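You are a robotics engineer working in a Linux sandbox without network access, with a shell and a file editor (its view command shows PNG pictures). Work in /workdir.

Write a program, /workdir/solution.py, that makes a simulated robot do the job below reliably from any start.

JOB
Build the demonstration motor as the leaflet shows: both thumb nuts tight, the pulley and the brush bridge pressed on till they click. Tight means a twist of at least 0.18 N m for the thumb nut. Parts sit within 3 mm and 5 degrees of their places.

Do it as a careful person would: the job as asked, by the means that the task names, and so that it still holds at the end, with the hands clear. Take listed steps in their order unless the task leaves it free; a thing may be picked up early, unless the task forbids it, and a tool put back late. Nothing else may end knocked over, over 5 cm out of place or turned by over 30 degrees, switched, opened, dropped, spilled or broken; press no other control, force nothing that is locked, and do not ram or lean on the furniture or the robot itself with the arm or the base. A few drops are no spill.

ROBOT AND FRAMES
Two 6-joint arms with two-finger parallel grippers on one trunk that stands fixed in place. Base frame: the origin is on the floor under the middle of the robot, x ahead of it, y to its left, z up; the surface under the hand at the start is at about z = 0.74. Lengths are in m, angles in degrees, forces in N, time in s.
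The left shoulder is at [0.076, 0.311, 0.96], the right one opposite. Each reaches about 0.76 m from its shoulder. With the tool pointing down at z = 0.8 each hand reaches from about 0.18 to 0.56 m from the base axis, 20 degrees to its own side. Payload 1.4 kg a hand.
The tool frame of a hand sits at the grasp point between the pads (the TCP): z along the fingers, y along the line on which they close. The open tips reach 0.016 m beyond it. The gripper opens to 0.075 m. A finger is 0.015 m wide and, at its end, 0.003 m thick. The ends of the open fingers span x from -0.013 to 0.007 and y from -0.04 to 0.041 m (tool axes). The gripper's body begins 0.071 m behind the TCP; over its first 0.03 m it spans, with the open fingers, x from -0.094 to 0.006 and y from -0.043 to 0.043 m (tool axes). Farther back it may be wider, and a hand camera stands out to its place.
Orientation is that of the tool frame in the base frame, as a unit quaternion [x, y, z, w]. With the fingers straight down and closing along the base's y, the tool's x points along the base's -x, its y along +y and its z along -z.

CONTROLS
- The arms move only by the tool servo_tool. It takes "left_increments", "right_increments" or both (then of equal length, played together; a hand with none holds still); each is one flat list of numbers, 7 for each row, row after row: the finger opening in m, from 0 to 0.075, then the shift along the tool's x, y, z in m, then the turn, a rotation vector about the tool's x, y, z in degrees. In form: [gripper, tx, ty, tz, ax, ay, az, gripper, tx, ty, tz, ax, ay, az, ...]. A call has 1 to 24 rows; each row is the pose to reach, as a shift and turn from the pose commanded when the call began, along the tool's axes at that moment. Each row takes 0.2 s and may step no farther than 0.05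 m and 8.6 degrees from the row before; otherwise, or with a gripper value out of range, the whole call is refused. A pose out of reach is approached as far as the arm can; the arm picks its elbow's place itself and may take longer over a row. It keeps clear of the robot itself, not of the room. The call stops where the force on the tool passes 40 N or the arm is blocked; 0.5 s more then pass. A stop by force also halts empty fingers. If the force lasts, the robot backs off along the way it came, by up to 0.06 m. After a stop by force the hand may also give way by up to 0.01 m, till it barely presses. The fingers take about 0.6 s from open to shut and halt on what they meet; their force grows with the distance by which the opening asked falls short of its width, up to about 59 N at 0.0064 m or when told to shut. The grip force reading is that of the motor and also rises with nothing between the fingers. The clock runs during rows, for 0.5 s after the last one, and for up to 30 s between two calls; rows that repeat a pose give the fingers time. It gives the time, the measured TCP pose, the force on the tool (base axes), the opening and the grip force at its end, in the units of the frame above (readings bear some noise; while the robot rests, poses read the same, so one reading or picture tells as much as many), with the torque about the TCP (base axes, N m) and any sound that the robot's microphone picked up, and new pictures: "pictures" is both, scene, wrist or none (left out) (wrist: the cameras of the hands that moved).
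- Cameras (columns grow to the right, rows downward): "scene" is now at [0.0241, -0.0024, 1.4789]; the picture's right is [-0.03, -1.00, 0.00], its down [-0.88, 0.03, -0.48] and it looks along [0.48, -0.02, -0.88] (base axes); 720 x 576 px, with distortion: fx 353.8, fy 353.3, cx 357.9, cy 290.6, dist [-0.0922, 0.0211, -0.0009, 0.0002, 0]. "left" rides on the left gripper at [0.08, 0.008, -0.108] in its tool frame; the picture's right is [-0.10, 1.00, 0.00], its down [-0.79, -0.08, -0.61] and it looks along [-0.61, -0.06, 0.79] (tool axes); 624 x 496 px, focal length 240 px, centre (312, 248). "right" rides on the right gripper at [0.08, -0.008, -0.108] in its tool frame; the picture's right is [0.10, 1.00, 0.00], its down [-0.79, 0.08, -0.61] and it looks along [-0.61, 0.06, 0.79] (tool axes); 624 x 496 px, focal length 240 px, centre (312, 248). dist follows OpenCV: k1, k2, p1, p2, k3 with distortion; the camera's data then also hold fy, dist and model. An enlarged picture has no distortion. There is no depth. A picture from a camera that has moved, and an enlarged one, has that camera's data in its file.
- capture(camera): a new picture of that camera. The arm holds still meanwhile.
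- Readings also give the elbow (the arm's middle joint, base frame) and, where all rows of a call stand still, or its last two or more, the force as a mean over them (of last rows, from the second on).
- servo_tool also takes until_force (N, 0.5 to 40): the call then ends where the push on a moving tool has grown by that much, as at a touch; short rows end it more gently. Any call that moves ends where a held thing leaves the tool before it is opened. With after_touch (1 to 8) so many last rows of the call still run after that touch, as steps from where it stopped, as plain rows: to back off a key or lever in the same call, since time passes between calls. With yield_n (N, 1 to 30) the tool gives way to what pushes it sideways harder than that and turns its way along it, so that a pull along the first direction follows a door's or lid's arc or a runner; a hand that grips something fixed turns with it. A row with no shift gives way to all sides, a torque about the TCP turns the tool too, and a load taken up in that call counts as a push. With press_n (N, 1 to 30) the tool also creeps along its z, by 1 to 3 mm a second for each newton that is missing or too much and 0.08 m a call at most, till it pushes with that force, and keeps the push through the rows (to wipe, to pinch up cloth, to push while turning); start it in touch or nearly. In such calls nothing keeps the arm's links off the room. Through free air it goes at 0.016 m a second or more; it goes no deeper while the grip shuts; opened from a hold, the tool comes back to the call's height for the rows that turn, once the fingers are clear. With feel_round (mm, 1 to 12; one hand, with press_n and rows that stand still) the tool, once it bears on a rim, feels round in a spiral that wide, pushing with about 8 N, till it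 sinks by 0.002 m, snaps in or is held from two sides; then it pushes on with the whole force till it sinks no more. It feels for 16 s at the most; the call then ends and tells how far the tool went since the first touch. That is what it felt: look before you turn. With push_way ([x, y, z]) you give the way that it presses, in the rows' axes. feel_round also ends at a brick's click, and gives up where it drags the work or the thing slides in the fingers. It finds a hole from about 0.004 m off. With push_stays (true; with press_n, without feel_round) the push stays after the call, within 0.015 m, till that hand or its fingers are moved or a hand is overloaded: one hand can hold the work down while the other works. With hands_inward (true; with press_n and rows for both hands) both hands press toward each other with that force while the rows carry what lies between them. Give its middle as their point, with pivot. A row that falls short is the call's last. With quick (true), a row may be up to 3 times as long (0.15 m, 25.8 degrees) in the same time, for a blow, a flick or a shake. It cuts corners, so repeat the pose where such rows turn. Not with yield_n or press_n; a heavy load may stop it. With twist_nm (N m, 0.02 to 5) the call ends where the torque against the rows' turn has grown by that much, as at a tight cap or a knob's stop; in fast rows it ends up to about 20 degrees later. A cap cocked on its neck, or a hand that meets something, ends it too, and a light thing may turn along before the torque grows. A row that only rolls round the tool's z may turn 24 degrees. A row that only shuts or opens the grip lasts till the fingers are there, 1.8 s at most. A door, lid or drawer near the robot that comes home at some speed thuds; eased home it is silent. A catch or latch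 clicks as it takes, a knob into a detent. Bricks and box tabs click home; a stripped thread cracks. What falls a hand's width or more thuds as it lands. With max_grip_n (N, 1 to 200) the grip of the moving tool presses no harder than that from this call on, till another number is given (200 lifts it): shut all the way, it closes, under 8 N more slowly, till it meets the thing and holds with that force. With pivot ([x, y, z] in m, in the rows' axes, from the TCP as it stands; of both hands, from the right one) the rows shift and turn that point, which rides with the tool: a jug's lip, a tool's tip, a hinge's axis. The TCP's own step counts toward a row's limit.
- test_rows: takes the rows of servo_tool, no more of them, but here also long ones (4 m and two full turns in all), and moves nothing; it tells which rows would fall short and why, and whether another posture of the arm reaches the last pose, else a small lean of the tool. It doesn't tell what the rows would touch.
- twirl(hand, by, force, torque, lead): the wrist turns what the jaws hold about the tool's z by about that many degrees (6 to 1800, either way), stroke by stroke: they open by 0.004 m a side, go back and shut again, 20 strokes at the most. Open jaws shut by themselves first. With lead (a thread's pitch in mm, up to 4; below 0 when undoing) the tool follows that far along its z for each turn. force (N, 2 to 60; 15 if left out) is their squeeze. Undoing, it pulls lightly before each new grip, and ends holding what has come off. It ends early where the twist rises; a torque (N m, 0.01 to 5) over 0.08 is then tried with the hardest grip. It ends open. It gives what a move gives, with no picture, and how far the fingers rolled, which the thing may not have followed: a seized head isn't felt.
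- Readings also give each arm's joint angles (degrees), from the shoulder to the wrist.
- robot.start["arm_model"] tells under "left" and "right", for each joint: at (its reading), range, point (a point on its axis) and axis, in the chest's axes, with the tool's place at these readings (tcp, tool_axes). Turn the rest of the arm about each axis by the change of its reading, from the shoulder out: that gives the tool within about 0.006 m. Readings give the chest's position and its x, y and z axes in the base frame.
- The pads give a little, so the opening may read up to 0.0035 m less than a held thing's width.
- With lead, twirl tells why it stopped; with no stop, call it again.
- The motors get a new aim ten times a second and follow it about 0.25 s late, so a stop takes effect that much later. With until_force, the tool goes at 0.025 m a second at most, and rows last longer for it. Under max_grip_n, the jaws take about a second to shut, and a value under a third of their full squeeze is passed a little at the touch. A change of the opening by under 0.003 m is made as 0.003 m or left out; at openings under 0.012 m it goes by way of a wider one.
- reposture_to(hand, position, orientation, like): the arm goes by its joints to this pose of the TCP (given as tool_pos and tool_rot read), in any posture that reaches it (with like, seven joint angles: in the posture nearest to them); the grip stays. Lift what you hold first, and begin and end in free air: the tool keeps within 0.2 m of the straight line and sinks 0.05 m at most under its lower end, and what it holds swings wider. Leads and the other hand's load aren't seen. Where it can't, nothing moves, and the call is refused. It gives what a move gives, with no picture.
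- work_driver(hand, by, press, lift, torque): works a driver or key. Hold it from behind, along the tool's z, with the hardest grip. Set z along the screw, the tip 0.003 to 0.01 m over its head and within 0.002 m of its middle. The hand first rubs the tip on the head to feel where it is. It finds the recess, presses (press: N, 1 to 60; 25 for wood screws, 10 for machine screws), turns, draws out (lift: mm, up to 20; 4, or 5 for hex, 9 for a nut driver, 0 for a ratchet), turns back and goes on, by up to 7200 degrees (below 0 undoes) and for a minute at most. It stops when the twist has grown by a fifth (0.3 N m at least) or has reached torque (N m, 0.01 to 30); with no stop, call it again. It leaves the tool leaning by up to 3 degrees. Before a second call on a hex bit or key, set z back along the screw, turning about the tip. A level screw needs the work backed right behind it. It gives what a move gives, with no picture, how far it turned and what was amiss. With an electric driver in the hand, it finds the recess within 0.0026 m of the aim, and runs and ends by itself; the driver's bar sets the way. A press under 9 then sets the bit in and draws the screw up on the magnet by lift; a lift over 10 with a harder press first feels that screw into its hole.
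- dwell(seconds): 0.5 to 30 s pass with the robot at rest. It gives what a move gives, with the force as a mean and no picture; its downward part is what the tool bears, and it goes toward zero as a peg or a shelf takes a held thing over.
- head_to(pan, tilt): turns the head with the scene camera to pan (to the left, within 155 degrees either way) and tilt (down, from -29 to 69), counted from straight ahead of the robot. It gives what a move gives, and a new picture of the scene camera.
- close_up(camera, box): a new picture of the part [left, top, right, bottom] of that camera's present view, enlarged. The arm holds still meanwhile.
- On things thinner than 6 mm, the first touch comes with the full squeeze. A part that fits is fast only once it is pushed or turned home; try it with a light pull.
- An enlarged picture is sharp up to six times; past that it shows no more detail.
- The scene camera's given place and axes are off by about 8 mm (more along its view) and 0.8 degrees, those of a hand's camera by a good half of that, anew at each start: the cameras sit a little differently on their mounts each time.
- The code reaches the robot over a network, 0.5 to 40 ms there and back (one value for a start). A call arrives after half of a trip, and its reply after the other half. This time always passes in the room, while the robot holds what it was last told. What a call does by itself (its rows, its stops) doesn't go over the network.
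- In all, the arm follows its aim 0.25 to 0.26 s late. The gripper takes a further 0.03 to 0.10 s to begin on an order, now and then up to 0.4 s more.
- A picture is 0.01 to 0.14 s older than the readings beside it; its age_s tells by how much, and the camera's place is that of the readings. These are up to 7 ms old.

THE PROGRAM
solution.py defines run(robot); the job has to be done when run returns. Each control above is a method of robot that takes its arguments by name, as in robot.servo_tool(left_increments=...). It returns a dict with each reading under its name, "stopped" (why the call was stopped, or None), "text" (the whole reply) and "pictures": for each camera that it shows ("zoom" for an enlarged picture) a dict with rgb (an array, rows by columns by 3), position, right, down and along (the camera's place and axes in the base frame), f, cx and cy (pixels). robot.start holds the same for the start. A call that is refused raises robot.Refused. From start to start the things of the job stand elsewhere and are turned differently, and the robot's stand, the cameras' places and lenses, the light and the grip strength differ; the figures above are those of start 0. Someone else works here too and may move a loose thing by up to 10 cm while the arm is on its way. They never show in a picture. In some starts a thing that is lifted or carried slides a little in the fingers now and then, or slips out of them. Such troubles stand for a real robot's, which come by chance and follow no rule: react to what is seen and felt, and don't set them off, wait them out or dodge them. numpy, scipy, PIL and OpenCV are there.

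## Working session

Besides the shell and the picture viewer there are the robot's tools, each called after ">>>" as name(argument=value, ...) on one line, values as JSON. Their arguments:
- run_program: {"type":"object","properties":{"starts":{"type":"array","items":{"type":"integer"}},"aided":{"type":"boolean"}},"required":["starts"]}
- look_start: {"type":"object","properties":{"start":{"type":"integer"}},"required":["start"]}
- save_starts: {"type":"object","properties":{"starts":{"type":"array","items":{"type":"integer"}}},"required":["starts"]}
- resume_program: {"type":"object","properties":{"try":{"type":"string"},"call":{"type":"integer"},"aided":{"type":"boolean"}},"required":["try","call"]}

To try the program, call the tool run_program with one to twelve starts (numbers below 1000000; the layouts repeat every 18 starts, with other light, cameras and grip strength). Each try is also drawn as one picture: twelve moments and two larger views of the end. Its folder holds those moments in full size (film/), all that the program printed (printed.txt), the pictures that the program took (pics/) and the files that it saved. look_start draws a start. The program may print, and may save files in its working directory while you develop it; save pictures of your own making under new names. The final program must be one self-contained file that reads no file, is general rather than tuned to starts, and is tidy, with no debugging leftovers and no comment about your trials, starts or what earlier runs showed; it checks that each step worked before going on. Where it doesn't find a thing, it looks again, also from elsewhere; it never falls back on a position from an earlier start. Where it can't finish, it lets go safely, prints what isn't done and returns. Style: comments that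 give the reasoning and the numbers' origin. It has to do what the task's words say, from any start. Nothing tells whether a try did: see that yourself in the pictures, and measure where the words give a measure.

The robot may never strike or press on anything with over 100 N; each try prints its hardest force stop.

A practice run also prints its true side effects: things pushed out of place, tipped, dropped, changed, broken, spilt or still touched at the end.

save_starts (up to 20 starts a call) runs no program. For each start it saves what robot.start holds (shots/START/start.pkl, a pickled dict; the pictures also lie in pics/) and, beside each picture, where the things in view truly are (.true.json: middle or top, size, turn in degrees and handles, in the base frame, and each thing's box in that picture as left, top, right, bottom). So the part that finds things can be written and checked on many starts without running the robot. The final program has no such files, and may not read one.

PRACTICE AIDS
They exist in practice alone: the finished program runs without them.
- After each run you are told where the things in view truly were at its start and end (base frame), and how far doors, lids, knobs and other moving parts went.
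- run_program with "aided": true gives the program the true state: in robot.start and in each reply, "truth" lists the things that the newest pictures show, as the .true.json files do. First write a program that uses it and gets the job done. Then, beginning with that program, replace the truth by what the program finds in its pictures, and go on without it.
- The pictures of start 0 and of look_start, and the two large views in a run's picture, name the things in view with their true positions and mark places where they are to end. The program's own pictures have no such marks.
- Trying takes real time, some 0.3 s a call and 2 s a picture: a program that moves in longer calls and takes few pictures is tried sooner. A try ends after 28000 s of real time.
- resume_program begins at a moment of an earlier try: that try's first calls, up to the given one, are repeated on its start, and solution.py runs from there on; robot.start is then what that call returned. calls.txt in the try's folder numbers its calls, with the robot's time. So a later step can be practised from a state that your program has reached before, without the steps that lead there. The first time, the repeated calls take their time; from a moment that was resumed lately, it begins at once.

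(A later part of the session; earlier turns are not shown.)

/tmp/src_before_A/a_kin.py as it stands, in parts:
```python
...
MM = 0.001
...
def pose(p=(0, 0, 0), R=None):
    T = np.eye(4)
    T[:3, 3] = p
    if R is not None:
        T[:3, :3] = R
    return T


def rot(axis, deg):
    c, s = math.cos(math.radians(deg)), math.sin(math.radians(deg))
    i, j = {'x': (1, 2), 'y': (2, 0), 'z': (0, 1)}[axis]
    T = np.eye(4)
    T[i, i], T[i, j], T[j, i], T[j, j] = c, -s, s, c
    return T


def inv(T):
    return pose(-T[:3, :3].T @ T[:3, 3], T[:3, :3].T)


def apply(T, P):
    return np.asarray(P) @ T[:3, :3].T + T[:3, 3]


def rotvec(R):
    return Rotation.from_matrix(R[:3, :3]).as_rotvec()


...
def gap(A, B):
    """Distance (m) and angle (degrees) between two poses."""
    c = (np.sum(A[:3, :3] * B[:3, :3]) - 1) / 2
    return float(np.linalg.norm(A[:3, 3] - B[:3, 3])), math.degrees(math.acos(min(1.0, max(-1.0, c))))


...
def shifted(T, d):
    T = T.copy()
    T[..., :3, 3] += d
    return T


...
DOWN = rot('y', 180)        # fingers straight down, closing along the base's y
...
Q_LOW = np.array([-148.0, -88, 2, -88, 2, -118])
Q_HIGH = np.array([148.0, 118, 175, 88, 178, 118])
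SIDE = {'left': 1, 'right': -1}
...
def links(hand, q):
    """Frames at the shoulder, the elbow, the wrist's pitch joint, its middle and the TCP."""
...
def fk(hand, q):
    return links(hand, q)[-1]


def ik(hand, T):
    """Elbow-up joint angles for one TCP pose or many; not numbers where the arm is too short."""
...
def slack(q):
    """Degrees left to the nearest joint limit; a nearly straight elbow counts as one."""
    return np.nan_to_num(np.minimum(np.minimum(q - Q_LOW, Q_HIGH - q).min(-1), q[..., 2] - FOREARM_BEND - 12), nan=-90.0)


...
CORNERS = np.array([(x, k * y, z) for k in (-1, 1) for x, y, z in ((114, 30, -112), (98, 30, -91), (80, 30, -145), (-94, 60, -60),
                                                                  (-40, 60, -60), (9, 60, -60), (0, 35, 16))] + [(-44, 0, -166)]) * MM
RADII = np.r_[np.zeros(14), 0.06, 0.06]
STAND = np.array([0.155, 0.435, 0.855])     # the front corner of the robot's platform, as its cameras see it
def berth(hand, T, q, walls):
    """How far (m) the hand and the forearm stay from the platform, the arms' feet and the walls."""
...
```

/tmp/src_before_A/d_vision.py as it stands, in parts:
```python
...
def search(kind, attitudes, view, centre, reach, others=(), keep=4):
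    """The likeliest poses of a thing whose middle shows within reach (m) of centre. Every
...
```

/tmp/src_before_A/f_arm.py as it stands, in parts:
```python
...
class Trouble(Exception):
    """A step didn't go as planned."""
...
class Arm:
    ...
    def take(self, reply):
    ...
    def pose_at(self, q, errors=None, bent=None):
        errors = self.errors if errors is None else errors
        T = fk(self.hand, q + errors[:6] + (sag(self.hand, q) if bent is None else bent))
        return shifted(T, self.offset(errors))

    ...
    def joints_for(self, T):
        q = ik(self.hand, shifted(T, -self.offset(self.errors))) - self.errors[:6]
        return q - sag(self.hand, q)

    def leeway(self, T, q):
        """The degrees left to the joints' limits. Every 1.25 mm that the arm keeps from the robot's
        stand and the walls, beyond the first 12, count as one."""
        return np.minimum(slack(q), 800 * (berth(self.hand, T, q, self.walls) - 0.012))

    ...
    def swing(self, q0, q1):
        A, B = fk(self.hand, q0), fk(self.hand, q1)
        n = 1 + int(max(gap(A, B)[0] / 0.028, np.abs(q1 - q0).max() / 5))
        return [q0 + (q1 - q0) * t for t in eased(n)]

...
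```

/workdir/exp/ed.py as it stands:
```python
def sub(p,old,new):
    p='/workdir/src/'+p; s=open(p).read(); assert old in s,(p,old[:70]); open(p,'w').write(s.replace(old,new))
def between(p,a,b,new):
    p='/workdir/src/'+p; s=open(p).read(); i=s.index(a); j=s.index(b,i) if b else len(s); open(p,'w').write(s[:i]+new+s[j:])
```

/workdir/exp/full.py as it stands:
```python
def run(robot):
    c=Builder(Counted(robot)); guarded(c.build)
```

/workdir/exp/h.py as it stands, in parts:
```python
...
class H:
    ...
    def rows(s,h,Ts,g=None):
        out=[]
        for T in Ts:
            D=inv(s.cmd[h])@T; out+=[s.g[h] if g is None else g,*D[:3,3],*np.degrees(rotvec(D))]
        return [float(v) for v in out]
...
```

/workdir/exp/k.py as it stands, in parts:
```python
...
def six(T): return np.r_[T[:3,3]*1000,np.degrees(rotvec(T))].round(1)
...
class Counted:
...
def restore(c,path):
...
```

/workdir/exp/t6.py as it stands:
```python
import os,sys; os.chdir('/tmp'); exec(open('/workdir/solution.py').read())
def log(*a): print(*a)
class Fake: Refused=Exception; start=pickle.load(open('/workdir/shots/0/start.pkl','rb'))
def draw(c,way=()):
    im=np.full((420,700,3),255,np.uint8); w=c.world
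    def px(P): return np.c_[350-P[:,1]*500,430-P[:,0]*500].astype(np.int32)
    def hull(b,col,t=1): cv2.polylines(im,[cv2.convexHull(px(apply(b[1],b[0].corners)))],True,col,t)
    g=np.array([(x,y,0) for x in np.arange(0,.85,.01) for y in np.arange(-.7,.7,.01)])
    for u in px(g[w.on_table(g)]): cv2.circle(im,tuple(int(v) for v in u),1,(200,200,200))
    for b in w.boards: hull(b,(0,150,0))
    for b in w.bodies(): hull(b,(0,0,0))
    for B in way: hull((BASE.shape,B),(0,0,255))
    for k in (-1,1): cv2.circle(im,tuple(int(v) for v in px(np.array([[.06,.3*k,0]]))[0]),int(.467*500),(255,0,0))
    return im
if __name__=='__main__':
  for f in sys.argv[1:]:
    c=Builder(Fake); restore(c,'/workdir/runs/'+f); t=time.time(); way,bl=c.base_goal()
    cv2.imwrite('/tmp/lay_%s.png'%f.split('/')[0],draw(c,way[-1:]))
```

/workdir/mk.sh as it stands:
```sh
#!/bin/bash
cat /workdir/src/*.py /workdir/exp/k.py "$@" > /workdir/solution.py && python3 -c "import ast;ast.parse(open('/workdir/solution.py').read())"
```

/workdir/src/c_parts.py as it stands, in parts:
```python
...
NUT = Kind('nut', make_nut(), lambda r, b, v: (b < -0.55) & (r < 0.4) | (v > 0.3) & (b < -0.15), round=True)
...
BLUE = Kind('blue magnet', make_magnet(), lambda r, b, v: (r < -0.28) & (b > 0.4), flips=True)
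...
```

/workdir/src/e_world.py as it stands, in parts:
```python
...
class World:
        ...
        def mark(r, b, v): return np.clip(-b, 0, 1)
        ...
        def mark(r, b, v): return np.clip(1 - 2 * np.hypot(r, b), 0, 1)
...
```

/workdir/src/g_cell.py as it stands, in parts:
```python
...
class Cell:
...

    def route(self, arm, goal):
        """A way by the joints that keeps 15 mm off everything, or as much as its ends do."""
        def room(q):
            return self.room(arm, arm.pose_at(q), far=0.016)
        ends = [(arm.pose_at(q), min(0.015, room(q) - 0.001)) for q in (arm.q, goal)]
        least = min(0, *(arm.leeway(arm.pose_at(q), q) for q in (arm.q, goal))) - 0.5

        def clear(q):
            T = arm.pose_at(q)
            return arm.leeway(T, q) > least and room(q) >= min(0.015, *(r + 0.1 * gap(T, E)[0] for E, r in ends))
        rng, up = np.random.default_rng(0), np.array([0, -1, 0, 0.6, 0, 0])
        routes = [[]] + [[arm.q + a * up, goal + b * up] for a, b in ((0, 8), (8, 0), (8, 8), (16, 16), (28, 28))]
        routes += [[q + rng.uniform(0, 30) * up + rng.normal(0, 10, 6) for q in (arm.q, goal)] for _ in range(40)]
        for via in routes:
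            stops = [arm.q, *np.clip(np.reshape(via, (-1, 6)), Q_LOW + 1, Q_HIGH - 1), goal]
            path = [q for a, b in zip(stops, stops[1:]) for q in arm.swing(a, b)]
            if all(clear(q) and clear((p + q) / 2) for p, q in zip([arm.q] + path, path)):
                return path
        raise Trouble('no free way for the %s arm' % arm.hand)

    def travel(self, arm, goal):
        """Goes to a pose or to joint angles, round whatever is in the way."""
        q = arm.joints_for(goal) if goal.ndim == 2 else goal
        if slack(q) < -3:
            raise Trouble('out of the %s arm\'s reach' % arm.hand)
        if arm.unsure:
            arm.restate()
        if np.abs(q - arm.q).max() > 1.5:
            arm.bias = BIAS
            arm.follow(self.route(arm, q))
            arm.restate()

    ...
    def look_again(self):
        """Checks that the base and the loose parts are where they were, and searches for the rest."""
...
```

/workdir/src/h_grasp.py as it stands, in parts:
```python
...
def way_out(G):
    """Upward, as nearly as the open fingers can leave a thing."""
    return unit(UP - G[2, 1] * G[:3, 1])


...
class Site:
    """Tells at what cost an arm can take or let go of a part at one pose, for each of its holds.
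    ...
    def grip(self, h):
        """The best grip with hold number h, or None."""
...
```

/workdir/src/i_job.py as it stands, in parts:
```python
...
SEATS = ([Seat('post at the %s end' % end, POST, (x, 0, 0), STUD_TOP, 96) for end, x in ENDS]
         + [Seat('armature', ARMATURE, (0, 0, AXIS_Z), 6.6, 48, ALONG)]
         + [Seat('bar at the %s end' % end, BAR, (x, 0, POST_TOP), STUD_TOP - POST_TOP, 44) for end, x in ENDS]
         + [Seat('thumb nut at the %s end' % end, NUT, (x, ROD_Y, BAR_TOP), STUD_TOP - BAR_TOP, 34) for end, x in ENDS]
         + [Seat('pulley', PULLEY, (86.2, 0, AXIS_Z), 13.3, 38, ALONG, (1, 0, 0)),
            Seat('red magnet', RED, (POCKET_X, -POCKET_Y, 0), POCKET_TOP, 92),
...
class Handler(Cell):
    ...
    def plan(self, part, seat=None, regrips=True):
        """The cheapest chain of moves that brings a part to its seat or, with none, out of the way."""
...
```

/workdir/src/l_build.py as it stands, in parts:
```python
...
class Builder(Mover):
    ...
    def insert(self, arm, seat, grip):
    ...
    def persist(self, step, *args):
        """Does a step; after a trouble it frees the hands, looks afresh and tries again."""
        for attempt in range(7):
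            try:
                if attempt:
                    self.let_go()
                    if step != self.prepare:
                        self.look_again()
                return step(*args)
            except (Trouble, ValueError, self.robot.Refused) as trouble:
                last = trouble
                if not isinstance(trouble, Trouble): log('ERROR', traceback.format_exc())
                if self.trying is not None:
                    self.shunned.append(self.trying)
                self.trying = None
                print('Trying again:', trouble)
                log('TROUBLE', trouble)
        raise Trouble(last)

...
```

View /tmp/m.png

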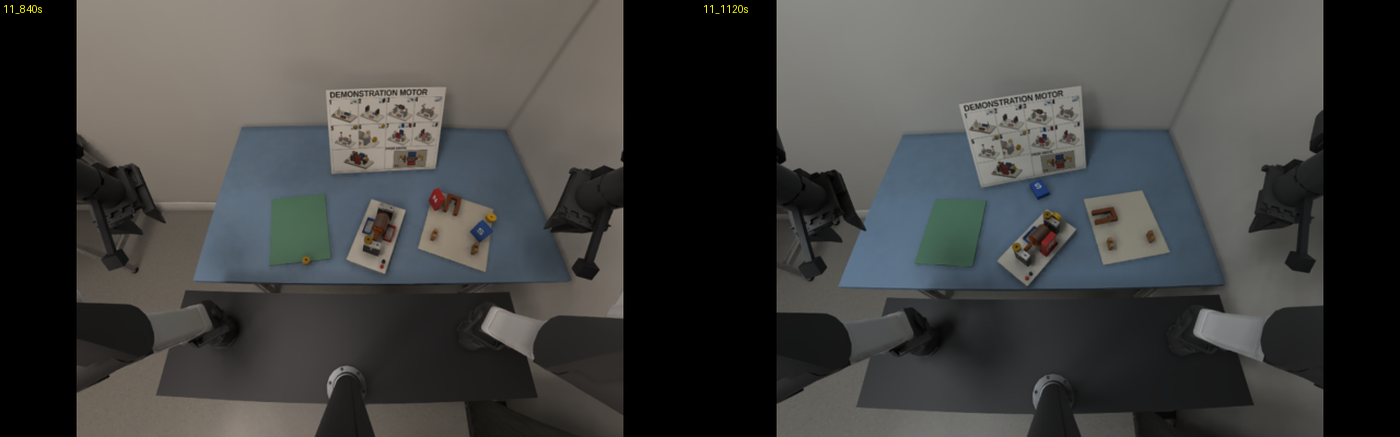

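```bash
cd /workdir; python3 - <<'EOF'
import sys; sys.path.insert(0,'/workdir/exp')
from ed import *
between('g_cell.py',"    def route(self, arm, goal):","    def travel(",'''    def route(self, arm, goal):
        """A way by the joints that keeps 15 mm off everything, or as much as its ends do; if there
        is none, one that keeps a third of that."""
        def room(q):
            return self.room(arm, arm.pose_at(q), far=0.016)

        def raised(q, height):
            return arm.joints_for(shifted(arm.pose_at(q), height * way_out(arm.pose_at(q))))

        def clear(q, share):
            T = arm.pose_at(q)
            wanted = min(0.015, *(r + 0.1 * gap(T, E)[0] for E, r in ends))
            return arm.leeway(T, q) > least and room(q) >= min(wanted, share * wanted)
        ends = [(arm.pose_at(q), min(0.015, room(q) - 0.001)) for q in (arm.q, goal)]
        least = min(0, *(arm.leeway(arm.pose_at(q), q) for q in (arm.q, goal))) - 0.5
        rng, up = np.random.default_rng(0), np.array([0, -1, 0, 0.6, 0, 0])
        routes = [[]] + [[arm.q + a * up, goal + b * up] for a, b in ((0, 8), (8, 0), (8, 8), (16, 16), (28, 28))]
        routes += [[raised(arm.q, h), raised(arm.q, h) + a * up, raised(goal, h) + a * up, raised(goal, h)] for h in (0.02, 0.05) for a in (0, 12)]
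        routes += [[q + rng.uniform(0, 30) * up + rng.normal(0, 10, 6) for q in (arm.q, goal)] for _ in range(40)]
        for share, via in itertools.product((1, 0.33), [via for via in routes if np.isfinite(via).all()]):
            stops = [arm.q, *np.clip(np.reshape(via, (-1, 6)), Q_LOW + 1, Q_HIGH - 1), goal]
            path = [q for a, b in zip(stops, stops[1:]) for q in arm.swing(a, b)]
            if all(clear(q, share) and clear((p + q) / 2, share) for p, q in zip([arm.q] + path, path)):
                return path
        raise Trouble('no free way for the %s arm' % arm.hand)

''')
sub('l_build.py',"""                        self.look_again()
""","""                        self.look_again()
                        mark(self, 't%d' % self.robot.n)
""")
EOF
./mk.sh exp/full.py; cat > /tmp/d3.py <<'EOF'
import sys,json; sys.argv=sys.argv[:1]; __name__='x'; exec(open('/workdir/exp/t6.py').read())
def show(plan): print(plan and ('%.1f'%plan[0],[(a.arm.hand[0],g.hold.lean,round(g.hold.width/MM),round(float(g.cost),1),round(float(h.cost),1)) for a,g,b,h in plan[1]]))
def load(f):
    c=Builder(Fake); S=restore(c,'/workdir/runs/'+f)
    for a,q in zip(c.arms,S['q']): a.q=q
    return c
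if len(sys.argv)<2 and __file__=='/tmp/d3.py':
  c=load('026_start32/cp_8.pkl')
  part=c.world.parts[2]; plan=c.plan(part,SEATS[9]); here,take,_,leave=plan[1][0]; arm=here.arm
  T=shifted(take.T,0.05*way_out(take.T)); q=arm.joints_for(T); arm.width=take.opening; t=time.time(); print(len(c.route(arm,q)),time.time()-t)
  c=load('026_start39/cp_5.pkl'); part=[p for p in c.world.parts if p.kind is NUT and not p.seat][0]; print(six(part.T))
  for R in (np.eye(4),rot('x',180)):
    part.T=pose((0.29,0.132,0.7535))@R@pose(-NUT.middle); show(c.plan(part,SEATS[6]))
  c=load('026_start33/cp_8.pkl'); part=c.world.parts[2]
  for R in (rot('x',90),rot('x',-90)):
    part.T=pose((0.592,0.042,0.750))@rot('z',117)@R@pose(-BLUE.middle); show(c.plan(part,SEATS[9])); show(c.plan(part))
    for a in c.arms:
      s=Site(c,a,part,part.T); print([(h.lean,round(float(x),1),s.grip(i) and round(s.grip(i).cost,1)) for i,(h,x) in enumerate(zip(s.holds,s.costs.copy())) if x<99])
EOF
python3 /tmp/d3.py; ./lg 026_start31 "CHECKPOINT 3" 8;  ./lg 026_start40 "CHECKPOINT 6" 75 | cut -c1-130
```

```text
36 1.2033915519714355
[290.2 167.  746.1   0.8  -0.2 -12. ]
('1.4', [('r', 0, 26, 0.0, 0.1)])
None
None
None
[(-135, 0.4, None), (-135, 0.4, None), (-135, 0.4, None), (-135, 0.4, None)]
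[(-135, 0.4, None), (-135, 0.4, None), (-135, 0.4, None), (-135, 0.4, None)]
None
None
[(45, 0.4, None), (45, 0.4, None), (45, 0.4, None), (45, 0.4, None)]
[(45, 0.4, None), (45, 0.4, None), (60, 0.3, None), (60, 0.2, None), (60, 0.2, None), (45, 0.4, None), (45, 0.4, None)]
CHECKPOINT 3 call 266 sim 348 wall 639 cpu 37
PLAN bar at the pulley end 6.3 [('l', 105, 52, (0.2), (0.1)), ('l', 41, 52, (0.5), (0.4)), ('l', -15, 52, (0.1), (0.2))] cpu 0.2
n039_sight bar 0.94 0.009 [72.3 -8.9 12.1] [-3.8 3.8 4.2]
REPLAN bar 18.4 73.8 False
GOAL [ 348. 12. 758. -0. -0. -178.] [ 348. 12. 758. -0. -0. -178.] effort 0.8 -> 0.8 []
TROUBLE no grip brings the bar to its place
RESTATE left [-0.3 0. -0.8 0.3 -0.2 -0.2] [ 0.3 0.1 0.5 -0.3 0.5 -0.2] None
base 0.90 [ 0.1 0. -0.2 -0. 0. 0. ]
CHECKPOINT 6 call 535 sim 785 wall 1452 cpu 41
PLAN pulley 5.3 [('r', 38, 34, (0.3), (0.6)), ('r', 90, 34, (0.0), (0.0)), ('r', -90, 34, (0.0), (1.3))] cpu 0.9
n069_sight pulley 0.85 0.002 [0.4 2.7 0. ] [-2.9 -3.3 2.3]
pick right pulley lean 38 w 32.4/34.0 [ 0.2 -1.1 1.6 -0.1 -0.1 -0.3] drop 0.4 [-0.29 -0.33 1.01]
n070_held pulley 0.79 116 [ 0.9 0.3 0.7 -0.1 -3. 0.1]
n071_held pulley 0.81 116 [-0. -0. 0. -0. 0.1 0.2]
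down [ 0.4 1. -0.4 0.6 -0.4 0.2] [-0.9 -0.6 5.4]
PLAN pulley 3.5 [('r', -90, 34, (1.3), (1.3))] cpu 1.4
n072_sight pulley 0.91 0.002 [-0.5 0.8 0.9] [-5.6 12.9 1.3]
pick right pulley lean -90 w 32.9/34.0 [-0.2 -0.4 0.1 0.1 -0.1 0.2] drop 0.7 [-0.21 -0.48 0.91]
n073_held pulley 0.86 180 [ 0.7 0.3 -0.1 0.8 0.2 -0.3]
 SAYS 576 servo_tool ["right hand out of reach, approached as far as the arm can: row 4 (row 4: the arm would meet the robot's bod
RESTATE REFUSED right it found no way there; nothing moved
n074_held pulley 0.87 180 [ 0. 0. -0. 1.1 0. -0.1]
n075_base 0.88 120 [-2. -6.2 1.1 -0.6 -0.5 0.4]
n076_held pulley 0.84 184 [-0. 0. 0. 0.6 0. -0. ]
n077_base 0.92 134 [-2.4 1.3 1.8 -0.6 -0.4 -0.1]
lined [32.7 -5.9 14.7 -2. -2.1 2.2]
BACK OFF
n078_held pulley 0.87 184 [ 0. -0. -0. 0.5 -0. 0. ]
n079_base 0.76 124 [ 0.7 -1.7 1.9 -0.6 -1.7 0.3]
n080_held pulley 0.87 184 [-0. 0. 0. 0.2 -0. 0. ]
n081_base 0.91 141 [-0.6 2. 2. -0.5 -0.4 -0.3]
lined [30.7 -5.2 14.4 -1.6 -1.5 2.4]
BACK OFF
n082_held pulley 0.86 189 [-0. -0. 0. 0.2 0. 0. ]
n083_base 0.90 128 [ 1.4 0.8 2.4 -0.5 -0.4 0. ]
n084_held pulley 0.86 189 [-0. 0. 0. -0. -0. 0.]
n085_base 0.91 142 [-0.3 1.9 1.6 -0.5 -0.6 -0.3]
lined [30.8 -1.7 11.6 -1. -1.7 3.7]
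BACK OFF
n086_held pulley 0.86 189 [ 0. -0. -0. 0.1 -0. 0.1]
n087_base 0.91 126 [ 1.3 1. 2.2 -0.5 -0.4 -0.1]
n088_held pulley 0.85 189 [-0. 0. 0. 0.1 -0. 0. ]
n089_base 0.91 141 [-0.4 1.9 1.7 -0.6 -0.4 -0.4]
lined [31. -6.4 15.2 -2. -2. 3. ]
BACK OFF
TROUBLE the pulley won't go in
RESTATE right [ 0. 1.5 0.1 -1.9 0.1 0. ] [-0. -0.7 0.4 0.1 -0.3 0.1] None
n090_held pulley 0.87 189 [-0. -0. 0. -0. -0.1 0. ]
down [ 0.4 1.2 -0.2 0. -0.1 -0. ] [0.1 0. 6.2]
base 0.88 [ 2. 4.2 -0.2 -0. 0. -0.3]
gone pulley 0.70
spot pulley 0.94
PLAN pulley 3.5 [('r', -90, 34, (0.0), (2.5))] cpu 1.3
n091_sight pulley 0.90 0.002 [0. 0.1 0.1] [-1.7 1.2 2.5]
pick right pulley lean -90 w 32.6/34.0 [ 3.1 -1.3 2.2 0.5 0.6 -0. ] drop -0.5 [-0.5 -0.44 1.4 ]
n092_held pulley 0.86 175 [-0.2 0.3 0.1 0.8 0.1 -0.1]
 SAYS 659 servo_tool ["right hand out of reach, approached as far as the arm can: row 22 (row 22: the arm would meet the robot's b
RESTATE REFUSED right it found no way there; nothing moved
n093_held pulley 0.85 175 [ 0.1 -0. -0.1 0.7 0.1 0. ]
n094_base 0.88 136 [-0.5 -4.2 1.8 -0.5 -0.4 0.4]
n095_held pulley 0.83 180 [ 0. 0. -0. 0.6 -0. -0. ]
n096_base 0.92 142 [-2.4 2.1 1.7 -0.5 -0.4 -0.4]
lined [30.1 -3.1 9.8 -1.3 -1.7 2.1]
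BACK OFF
n097_held pulley 0.84 180 [ 0. -0. -0. 0.5 -0. 0.1]
n098_base 0.81 127 [ 2. -1.2 1.8 -0.2 -0.8 0.1]
n099_held pulley 0.84 185 [ 0. 0. -0. 0.5 -0. -0. ]
n100_base 0.89 143 [ 0.3 -0.1 1.8 -0.5 -0.5 -0.1]
lined [28.7 -1.6 9.9 -0.9 -1.6 1.2]
BACK OFF
n101_held pulley 0.84 185 [ 0. -0. -0.1 0.5 -0. 0.1]
n102_base 0.73 118 [ 1. -1. 2.3 -0.3 -1.1 0.3]
n103_held pulley 0.83 185 [-0. 0. 0. 0.2 0. -0. ]
n104_base 0.81 159 [ 0.3 -0.2 1.7 -0.1 -0.4 -0. ]
lined [25.7 -2.2 8.6 -0.9 -0.9 1.6]
BACK OFF
n105_held pulley 0.85 185 [ 0. -0. 0. 0.2 0. 0. ]
n106_base 0.89 129 [ 2.5 -1. 1.9 -0.5 -0.5 0.2]
n107_held pulley 0.84 185 [ 0. -0. -0.1 -0.1 -0.1 0. ]
n108_base 0.90 135 [-1.9 1. 1.8 -0.5 -0.4 -0.3]
lined [25.5 -0.7 8.2 -0.5 -1. 1.7]
BACK OFF
TROUBLE the pulley won't go in
```

```bash
cd /workdir; for r in runs/02[56]_*; do sed 's/  */ /g' $r/log.txt | grep -v 'SAYS\|RESTATE\|^STOPPED' | awk -v r=$r '/^pick/{buf=$0; n=0} {if($0!~/^pick/){n++; if(n<4) buf=buf "\n    " substr($0,1,90)}} /TROUBLE.*(left the tool|slipped)/{print r, "lines after pick", n, substr($0,35,20); print "  " substr(buf,1,34) substr(buf,index(buf,"\n"))}' | grep -v '^    TROUBLE'; done; echo; grep -h '_held' runs/02[56]_*/log.txt | sed 's/[][]/ /g' | awk '{n=NF; x=$(n-5); z=$(n-3); if (x*x+z*z>16) print}' | sed 's/  */ /g' | head -40
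```

```text
runs/025_start20 lines after pick 2 stopped in row 12 (l
  pick left post lean -15 w 51.7/52.
    n015_held post 0.88 264 [-0.1 -0.1 -0. 0. 0. -0.1]
runs/025_start20 lines after pick 2 stopped in row 23 (l
  pick left post lean -135 w 51.5/52
    n017_held post 0.84 163 [ 0.3 -0.1 -0.8 0.1 0.3 -0. ]
runs/025_start20 lines after pick 2 stopped in row 16 (l
  pick left post lean 90 w 51.7/52.0
    n024_held post 0.86 264 [ 0.8 -0.1 -0. 0. -0.3 0.2]
runs/025_start21 lines after pick 3 stopped in row 12 (l
  pick left nut lean 0 w 23.1/25.6 [
    n062_held nut 0.79 60 [ 0.9 -0.2 0.3 1. -0.4 -3.4]
runs/025_start24 lines after pick 2 stopped in row 13 (l
  pick left post lean -15 w 51.6/52.
    n015_held post 0.83 264 [-0.6 -0.3 -0.5 0. -0.3 0.1]
runs/025_start24 lines after pick 1  stopped in row 5 (r
  pick right blue magnet lean -15 w 
runs/025_start26 lines after pick 2 stopped in row 8 (le
  pick left post lean -15 w 51.6/52.
    n009_held post 0.85 251 [ 0.2 -0. -0.2 -0.3 -0.3 -0.2]
runs/025_start29 lines after pick 2 stopped in row 6 (le
  pick left bar lean 0 w 51.5/52.0 [
    n054_held bar 0.85 125 [ 0. -0. -0.9 -1.5 0.2 0.4]
runs/026_start33 lines after pick 2  stopped in row 8 (r
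  pick right blue magnet lean -15 w 
    n093_held blue magnet 0.62 125 [ 5.2 0.2 10.9 0.5 2.1 -0.3]
runs/026_start34 lines after pick 6 stopped in row 3 (le
  pick left post lean -15 w 51.7/52.
    n021_held post 0.88 264 [ 0.5 0.1 -0. -0.2 -0. 0.1]
    n022_held post 0.88 264 [ 0. -0. -0.1 0. 0. 0. ]
    n023_base 0.88 357 [-1.8 0.7 0.5 0.2 0.5 -0.5]
runs/026_start36 lines after pick 2  stopped in row 5 (r
  pick right pulley lean 90 w 32.0/3
    n075_held pulley 0.86 167 [ 1.3 -0.1 -0.4 0. -0.1 -0.1]
runs/026_start39 lines after pick 1  stopped in row 6 (r
  pick right nut lean 0 w 23.9/25.6 
runs/026_start40 lines after pick 28  stopped in row 3 (r
  pick right pulley lean -90 w 32.6/
    n092_held pulley 0.86 175 [-0.2 0.3 0.1 0.8 0.1 -0.1]
    n093_held pulley 0.85 175 [ 0.1 -0. -0.1 0.7 0.1 0. ]
    n094_base 0.88 136 [-0.5 -4.2 1.8 -0.5 -0.4 0.4]

n024_held post 0.84 200 1.2 -0.1 8.3 0.8 -4.4 0.6 
n048_held bar 0.90 53 -3.5 -0. 7.8 0.1 -0.7 1.1 
n081_held bar 0.90 52 -3.3 -0. 4.5 0.4 0.6 0.4 
n144_held bridge 0.78 169 1.2 0.1 5.7 -0.3 0.1 -0.2 
n101_held blue magnet 0.94 132 -0.6 -0. 6.5 0. -2. 0. 
n093_held blue magnet 0.62 125 5.2 0.2 10.9 0.5 2.1 -0.3 
```

```bash
cd /workdir; grep -h 'SAYS' runs/02[56]_*/log.txt | grep -v 'held thing\|torque grew' | sed 's/SAYS [0-9]* //; s/row [0-9]*/row N/g' | cut -c1-330 | sort | uniq -c | sort -rn | head -20; grep -l "robot's body" runs/02[56]_*/log.txt; cat > /tmp/d4.py <<'EOF'
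__file__='x'; exec(open('/tmp/d3.py').read())
c=load('026_start40/cp_6.pkl'); part=c.world.parts[6]; plan=c.plan(part,SEATS[7]); show(plan)
_,_,site,g=plan[1][-1]; arm=site.arm
for d in (0,1):
    T=shifted(g.T,d*site.way); q=arm.joints_for(T); print(six(T),q,berth('right',T,q,[]),[F[:3,3].round(3) for F in links('right',q)]); print(apply(T,CORNERS).round(3))
EOF
python3 /tmp/d4.py
```

```text
     24   servo_tool ['heard: snap']
      1   servo_tool ['heard: pop']
      1   servo_tool ["right hand out of reach, approached as far as the arm can: row N (row N: the arm would meet the robot's body; short by 0.02 m and 1.0 degrees)"]
      1   servo_tool ["right hand out of reach, approached as far as the arm can: row N (row N: the arm would meet the robot's body; short by 0.017 m and 1.0 degrees)"]
      1   servo_tool ["right hand out of reach, approached as far as the arm can: row N (row N: the arm would meet the robot's body; short by 0.016 m and 1.0 degrees)"]
runs/026_start40/log.txt
('5.3', [('r', 38, 34, 0.3, 0.6), ('r', 90, 34, 0.0, 0.0), ('r', -90, 34, 0.0, 1.3)])
[ 252.    48.8  816.  -179.9    6.8    0. ] [  66.05   32.64  101.4    47.25   86.65 -110.91] 0.02100000000000013 [array([ 0.07, -0.28,  0.96]), array([ 0.13, -0.15,  1.18]), array([0.21, 0.05, 1.05]), array([0.21, 0.05, 0.98]), array([0.25, 0.04, 0.81])]
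[[ 0.37  0.07  0.93]
 [ 0.35  0.07  0.91]
 [ 0.33  0.07  0.96]
 [ 0.16  0.12  0.88]
 [ 0.22  0.11  0.88]
 [ 0.27  0.11  0.88]
 [ 0.26  0.08  0.8 ]
 [ 0.36  0.01  0.93]
 [ 0.35  0.01  0.91]
 [ 0.33  0.01  0.96]
 [ 0.15 -0.    0.88]
 [ 0.21 -0.01  0.88]
 [ 0.26 -0.01  0.88]
 [ 0.25  0.01  0.8 ]
 [ 0.21  0.05  0.98]]
[ 214.1   51.7  816.  -179.9    6.8    0. ] [  71.67   30.72  104.58   46.03   86.65 -105.29] 0.02100000000000013 [array([ 0.07, -0.28,  0.96]), array([ 0.11, -0.15,  1.19]), array([0.18, 0.05, 1.05]), array([0.18, 0.05, 0.98]), array([0.21, 0.05, 0.81])]
[[ 0.33  0.07  0.93]
 [ 0.31  0.07  0.91]
 [ 0.3   0.08  0.96]
 [ 0.12  0.12  0.88]
 [ 0.18  0.12  0.88]
 [ 0.23  0.11  0.88]
 [ 0.22  0.09  0.8 ]
 [ 0.33  0.01  0.93]
 [ 0.31  0.01  0.91]
 [ 0.29  0.02  0.96]
 [ 0.12 -0.    0.88]
 [ 0.17 -0.01  0.88]
 [ 0.22 -0.01  0.88]
 [ 0.21  0.02  0.8 ]
 [ 0.17  0.06  0.98]]
```

View /workdir/runs/026_start40/film.png

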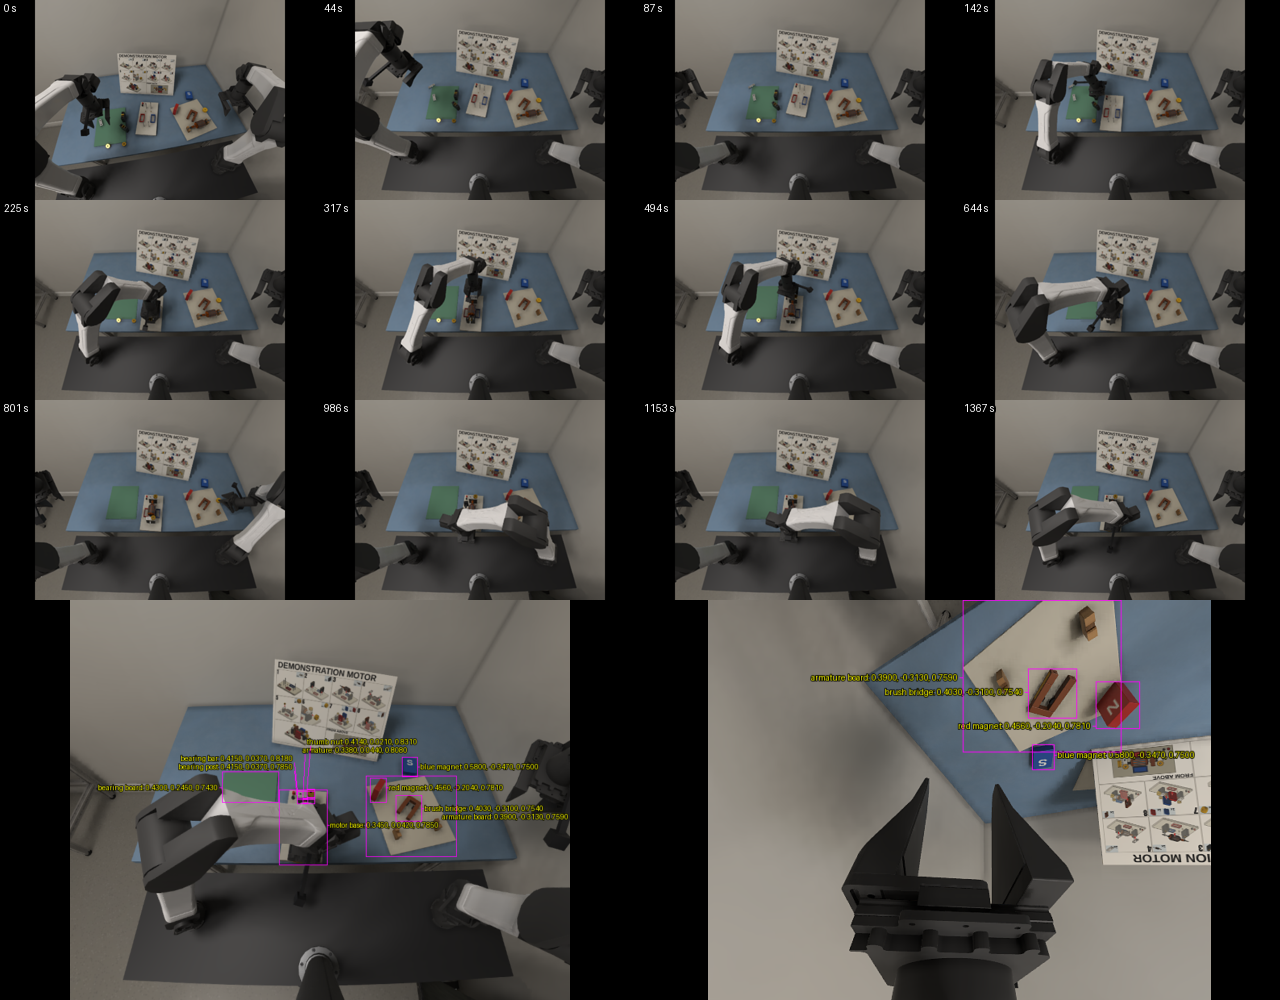

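```bash
cd /workdir; ./lg 026_start40 "CHECKPOINT 6" 400 | tail -32 | cut -c1-150; cat > exp/g1.py <<'EOF'
def run(robot):
    import re
    c=Builder(Counted(robot)); rng=np.random.default_rng(1); out=[]
    for arm in c.arms:
        now=fk(arm.hand,arm.q); n=0
        for _ in range(3000):
            if n>=70: break
            R=rot('z',rng.uniform(-180,180))@DOWN@rot('y',rng.uniform(-50,50))@rot('x',rng.normal(0,8))
            y=SIDE[arm.hand]*rng.uniform(-0.12,0.5); z=rng.choice([0.755,0.78,0.82,0.86])
            P=[shifted(R,(x,y,z)) for x in np.arange(0.36,0.16,-0.01)]
            Q=ik(arm.hand,np.array(P)); ok=slack(Q)>3; B=berth(arm.hand,np.array(P),Q,[])
            if not ok[0] or B[0]<0.06: continue
            m=len(P) if ok.all() else int(np.argmin(ok))
            if B[:m].min()>0.025: continue
            n+=1; rows=[]
            for T in [fk(arm.hand,(arm.q+Q[0])/2)]+P[:m]:
                D=inv(now)@T; rows+=[0.05,*D[:3,3],*np.degrees(rotvec(D))]
            try: t=robot.test_rows(**{arm.hand+'_increments':[float(v) for v in rows]})['text']
            except robot.Refused as e: t='REFUSED '+str(e)
            out.append((arm.hand,P[:m],Q[:m],B[:m],t))
    pickle.dump(out,open('g1.pkl','wb'))
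EOF
./mk.sh exp/g1.py; ls runs/026_start40/n*held.jpg | tail -2
```

```text
RESTATE REFUSED right it found no way there; nothing moved
RESTATE right [ 0.6 2.8 0.8 -1.8 0.6 0.7] [-0.3 -0.6 -0.1 0.4 -0.3 -0.4] None
n128_held pulley 0.89 161 [-0. -0. -0. -0.4 -1.5 0. ]
down [-0.3 0.7 -0.1 0.1 -0.1 0.1] [-0.8 -0.1 4.9]
base 0.88 [ 1.3 3.1 -0.2 -0. 0. -0. ]
gone pulley 0.51
spot pulley 0.91
PLAN pulley 4.7 [('l', 75, 34, (0.4), (2.6))] cpu 2.3
n129_sight pulley 0.93 0.002 [-0.4 0.7 -0.2] [-0.5 -4.5 5. ]
pick left pulley lean 75 w 32.8/34.0 [-0.3 0.9 1.1 -0.3 -0.1 0. ] drop -3.0 [-0.06 0.11 1.59]
n130_held pulley 0.87 180 [-0.4 0.1 1.1 0.1 0.2 1.6]
n131_held pulley 0.22 122 [ 0.6 0.5 -3.2 0.3 32.3 0.5]
TROUBLE the pulley doesn't lie in the fingers as it should
n132_held pulley 0.89 183 [ 0.1 0. -0.1 -0.6 0.1 -0.2]
down [-0.9 -0.7 -1.5 -0.1 0. -0.2] [-0.6 0.6 6.4]
base 0.90 [-0. 0. -0.2 -0. 0. 0. ]
PLAN pulley 5.6 [('l', 75, 34, (0.1), (3.8))] cpu 1.2
n133_sight pulley 0.89 0.002 [ 0. 0. -0.3] [ 1.1 -1.5 1.3]
pick left pulley lean 75 w 32.8/34.0 [ 0.5 -0.2 0.3 0. 0.2 0.2] drop 0.7 [0.19 0.1 1.15]
n134_held pulley 0.91 179 [ 0.4 0.1 0.1 -0.3 0.2 -0.1]
n135_held pulley 0.17 179 [ 0. -0. -0.1 0.1 -0.4 0.3]
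TROUBLE the pulley doesn't lie in the fingers as it should
n136_held pulley 0.90 179 [ 0.1 0. -0.1 -0.2 0. 0.1]
down [-0.2 -0.4 -1.3 -0.2 0.1 -0. ] [ 0.7 -0.5 7.6]
base 0.90 [ 0.1 -0. -0.2 -0. 0. -0. ]
PLAN pulley 6.8 [('l', 75, 34, (0.1), (5.0))] cpu 1.6
n137_sight pulley 0.89 0.002 [ 0. -0. -0.3] [-3.3 -2.2 1.3]
pick left pulley lean 75 w 32.0/34.0 [ 0.1 -0.4 -0.8 -0.1 0.1 -0.1] drop 0.7 [-0.18 0.44 2.69]
n138_held pulley 0.94 162 [-0.1 0. 0.6 0.6 -0.1 0.2]
n139_held pulley 0.24 163 [-0. -0.1 0. 0.2 0. 0.2]
TROUBLE the pulley doesn't lie in the fingers as it should
GAVE UP the pulley doesn't lie in the fingers as it should
runs/026_start40/n138_held.jpg
runs/026_start40/n139_held.jpg
```

>>> run_program(starts=[40])

```text
start 40: the program ran to its end; ended at 5 s after 140 calls; force stops 0; side effects: none; picture: runs/027_start40/film.png
truly, at the start (base frame, m): motor base middle [0.443, -0.008, 0.785], turned 167.0 degrees; bearing post middle [0.463, 0.153, 0.773], turned -97.0 degrees; bearing bar middle [0.554, 0.348, 0.751], turned -151.0 degrees; bearing post middle [0.38, 0.148, 0.773], turned -41.0 degrees; bearing bar middle [0.456, 0.311, 0.752], turned -71.0 degrees; armature middle [0.321, -0.326, 0.776], turned 11.0 degrees; red magnet middle [0.456, -0.204, 0.781], turned 145.0 degrees; blue magnet middle [0.58, -0.347, 0.75], turned -100.0 degrees; thumb nut middle [0.286, 0.157, 0.747], turned -146.0 degrees; thumb nut middle [0.291, 0.254, 0.75], turned 149.0 degrees; pulley middle [0.428, -0.418, 0.753], turned -65.0 degrees; brush bridge middle [0.403, -0.31, 0.754], turned 91.0 degrees; bearing board middle [0.43, 0.245, 0.743], turned -90.0 degrees; armature board middle [0.39, -0.313, 0.759], turned -79.0 degrees
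truly, at the end (base frame, m): motor base middle [0.443, -0.008, 0.785], turned 167.0 degrees; bearing post middle [0.463, 0.153, 0.773], turned -97.0 degrees; bearing bar middle [0.554, 0.348, 0.751], turned -151.0 degrees; bearing post middle [0.38, 0.148, 0.773], turned -41.0 degrees; bearing bar middle [0.456, 0.311, 0.752], turned -71.0 degrees; armature middle [0.321, -0.326, 0.776], turned 11.0 degrees; red magnet middle [0.456, -0.204, 0.781], turned 145.0 degrees; blue magnet middle [0.58, -0.347, 0.75], turned -100.0 degrees; thumb nut middle [0.286, 0.157, 0.747], turned -146.0 degrees; thumb nut middle [0.291, 0.254, 0.75], turned 149.0 degrees; pulley middle [0.428, -0.418, 0.753], turned -65.0 degrees; brush bridge middle [0.403, -0.31, 0.754], turned 91.0 degrees; bearing board middle [0.43, 0.245, 0.743], turned -90.0 degrees; armature board middle [0.39, -0.313, 0.759], turned -79.0 degrees
```

View /workdir/runs/026_start40/n139_held.jpg

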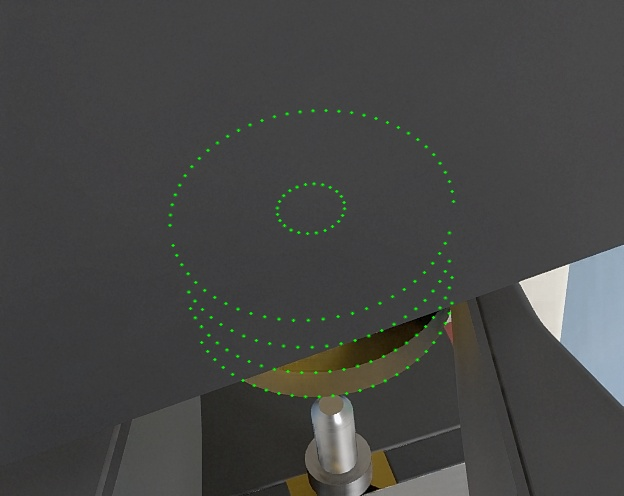

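```bash
cd /workdir; python3 - <<'EOF'
import pickle
o=pickle.load(open('runs/027_start40/g1.pkl','rb'))
print(len(o))
for h,P,Q,B,t in o[:4]: print(h,len(P),(B*1000).round(),t[:700],'\n')
EOF
```

```text
140
left 20 [165. 155. 145. 135. 125. 115. 105.  95.  85.  76.  66.  56.  56.  52.
  42.  32.  22.  12.   2.  -8.] left hand would fall short: row 21 (row 21: the arm would meet the robot's body; short by 0.013 m and 0.0 degrees; no clear posture reaches the last pose from here) 

left 20 [137. 127. 117. 108. 103.  93.  84.  74.  64.  64.  64.  62.  52.  42.
  32.  22.  12.   2.  -8. -11.] left hand would fall short: row 18, 19, 20, 21 (row 18: the arm would meet the robot's body; short by 0.006 m and 0.0 degrees; no clear posture reaches the last pose from here; it does with the tool turned by [-10.0, 28.0, -2.0] degrees about the base axes) 

left 20 [130. 120. 110. 100.  90.  80.  70.  60.  50.  40.  30.  20.  18.  14.
   4.  -4.  -4. -13. -23. -24.] left hand would fall short: row 15, 16, 17, 18, 19, 20, 21 (row 15: the arm would meet the robot's body; short by 0.006 m and 0.0 degrees; no clear posture reaches the last pose from here) 

left 20 [116. 106.  96.  92.  92.  91.  81.  71.  61.  51.  41.  31.  21.  11.
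   1.  -9. -19. -29. -29. -38.] left hand would fall short: row 16, 17, 18, 19, 20, 21 (row 16: the arm would meet the robot's body; short by 0.011 m and 0.0 degrees; no clear posture reaches the last pose from here) 
```

```bash
cd /workdir; ./mk.sh exp/full.py; cat > /tmp/d5.py <<'EOF'
import re
__file__='x'; exec(open('/tmp/d3.py').read())
o=pickle.load(open('/workdir/runs/027_start40/g1.pkl','rb')); rows=[]
for h,P,Q,B,t in o:
    m=re.search(r"row (\d+): (.*?); short by ([\d.]+) m",t)
    if not m: rows.append((None,B.min())); continue
    k=int(m.group(1))-2
    if k<0 or 'body' not in m.group(2): print('odd',t[:150]); continue
    T=shifted(P[k],(float(m.group(3)),0,0)); C=apply(T,CORNERS); g=np.max([C[:,0]-STAND[0],np.abs(C[:,1])-STAND[1],C[:,2]-STAND[2]],0)-RADII[:-1]; i=g.argmin()
    q=ik(h,T); rows.append((h,round(float(berth(h,T,q,[]))/MM),i%7 if i<14 else 'w',(C[i]/MM).round(),(T[:3,3]/MM).round(),q.round()))
print(sorted(round(r[1]/MM) for r in rows if r[0] is None))
R=sorted([r for r in rows if r[0]],key=lambda r:-r[1]); print([r[1] for r in R])
for r in R[:22]: print(*r)
EOF
python3 /tmp/d5.py
```

```text
odd right hand would fall short: row 2, 3, 4, 5, 6, 7, 8, 9, 10, 11, 12, 13, 14, 15, 16, 17, 18, 19, 20, 21 (row 2: the arm would meet the other arm; shor
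odd right hand would fall short: row 2, 3, 4, 5, 6, 7, 8, 9, 10, 11, 12, 13, 14, 15, 16, 17, 18, 19, 20, 21 (row 2: the arm would meet the other arm; shor
odd right hand would fall short: row 2, 3, 12, 13, 14, 15, 16, 17, 18, 19, 20, 21 (row 2: the arm would meet the other arm; short by 0.003 m and 1.0 degre
odd right hand would fall short: row 4, 5, 6, 7, 8, 9, 10, 11, 12, 13, 14, 15, 16, 17, 18, 19, 20, 21 (row 4: the arm would meet the other arm; short by 0
odd right hand would fall short: row 2, 3, 4, 5, 6, 7, 8, 9, 10, 11, 12, 13, 14, 15, 16, 17, 18, 19, 20, 21 (row 2: the arm would meet the other arm; shor
odd right hand would fall short: row 2, 3, 4, 5, 6, 7, 8, 9, 10, 11, 12, 13, 14, 15, 16, 17, 18, 19, 20, 21 (row 2: the arm would meet the other arm; shor
[-21, -13, 5, 7, 13, 14, 15, 20, 20, 23]
[35, 28, 26, 26, 25, 25, 25, 25, 24, 24, 24, 24, 23, 23, 22, 22, 22, 21, 21, 20, 20, 20, 20, 18, 18, 18, 18, 18, 18, 18, 18, 18, 17, 17, 17, 17, 17, 17, 16, 16, 16, 16, 16, 16, 15, 15, 15, 15, 15, 14, 13, 13, 13, 13, 13, 13, 13, 12, 12, 12, 12, 12, 12, 12, 11, 11, 11, 11, 11, 11, 11, 11, 11, 10, 10, 10, 10, 10, 10, 10, 9, 9, 9, 9, 9, 8, 8, 7, 7, 7, 7, 7, 6, 6, 5, 5, 4, 3, 1, 0, -2, -2, -3, -3, -3, -4, -5, -6, -6, -7, -7, -8, -10, -13, -14, -15, -16, -17, -19, -20, -21, -27, -28, -38]
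right 35 6 [ 190. -129.  844.] [ 212. -102.  860.] [ 70.  10. 126.  49. 104. -62.]
left 28 5 [183.  87. 877.] [229.  43. 820.] [-59.  18. 122.  34.  98.  56.]
left 26 4 [167. 260. 881.] [238. 266. 820.] [-23.  -9. 152.  37.  91.  94.]
left 26 6 [181. 370. 842.] [214. 379. 860.] [ 54.   3. 138.  51. 108. -40.]
right 25 3 [155.  25. 880.] [229.   2. 780.] [ 57.  39. 100.  50.  68. -76.]
right 25 5 [179. -61. 880.] [227. -25. 820.] [ 61.  24. 113.  40.  84. -50.]
right 25 5 [158.  53. 880.] [207.  88. 820.] [ 64.  37.  93.  51.  91. 108.]
right 25 6 [180. -69. 843.] [206. -47. 860.] [ 64.  10. 121.  45.  84. -70.]
left 24 6 [179. -98. 840.] [196. -69. 860.] [-73.  30.  94.  47.  75. -32.]
left 24 6 [179. -26. 806.] [198. -56. 820.] [-62.  33.  99.  50.  90. -94.]
right 24 6 [ 179. -200.  842.] [ 186. -166.  860.] [ 50. -23. 150.  41. 107.  69.]
right 24 5 [ 169. -284.  879.] [ 226. -306.  820.] [-14. -12. 154.  38.  93.  85.]
left 23 6 [178. 137. 807.] [212. 125. 820.] [ -36.    5.  140.   40.   93. -105.]
right 23 6 [178.  45. 773.] [210.  65. 780.] [ 57.  42.  97.  42.  50. -80.]
left 22 6 [177. 236. 842.] [209. 226. 860.] [-18. -23. 150.  51. 113. 101.]
right 22 6 [ 177. -366.  847.] [ 212. -377.  860.] [-54.  15. 130.  59.  72.  37.]
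right 22 6 [ 177. -416.  812.] [ 212. -430.  820.] [-59.  30. 119.  59.  77.  40.]
left 21 5 [176. 341. 875.] [217. 391. 820.] [ 22.  -4. 147.  41.  67. -90.]
right 21 5 [ 166. -225.  876.] [ 184. -163.  820.] [ 46. -10. 151.  28.  98.  41.]
left 20 6 [175. 229. 850.] [191. 196. 860.] [-49. -12. 143.  54.  65. -85.]
left 20 6 [175.  77. 841.] [209.  74. 860.] [-56.  -5. 138.  28. 102.  48.]
left 20 5 [162. 185. 875.] [214. 146. 820.] [-25.  -0. 148.  29. 101. -80.]
```

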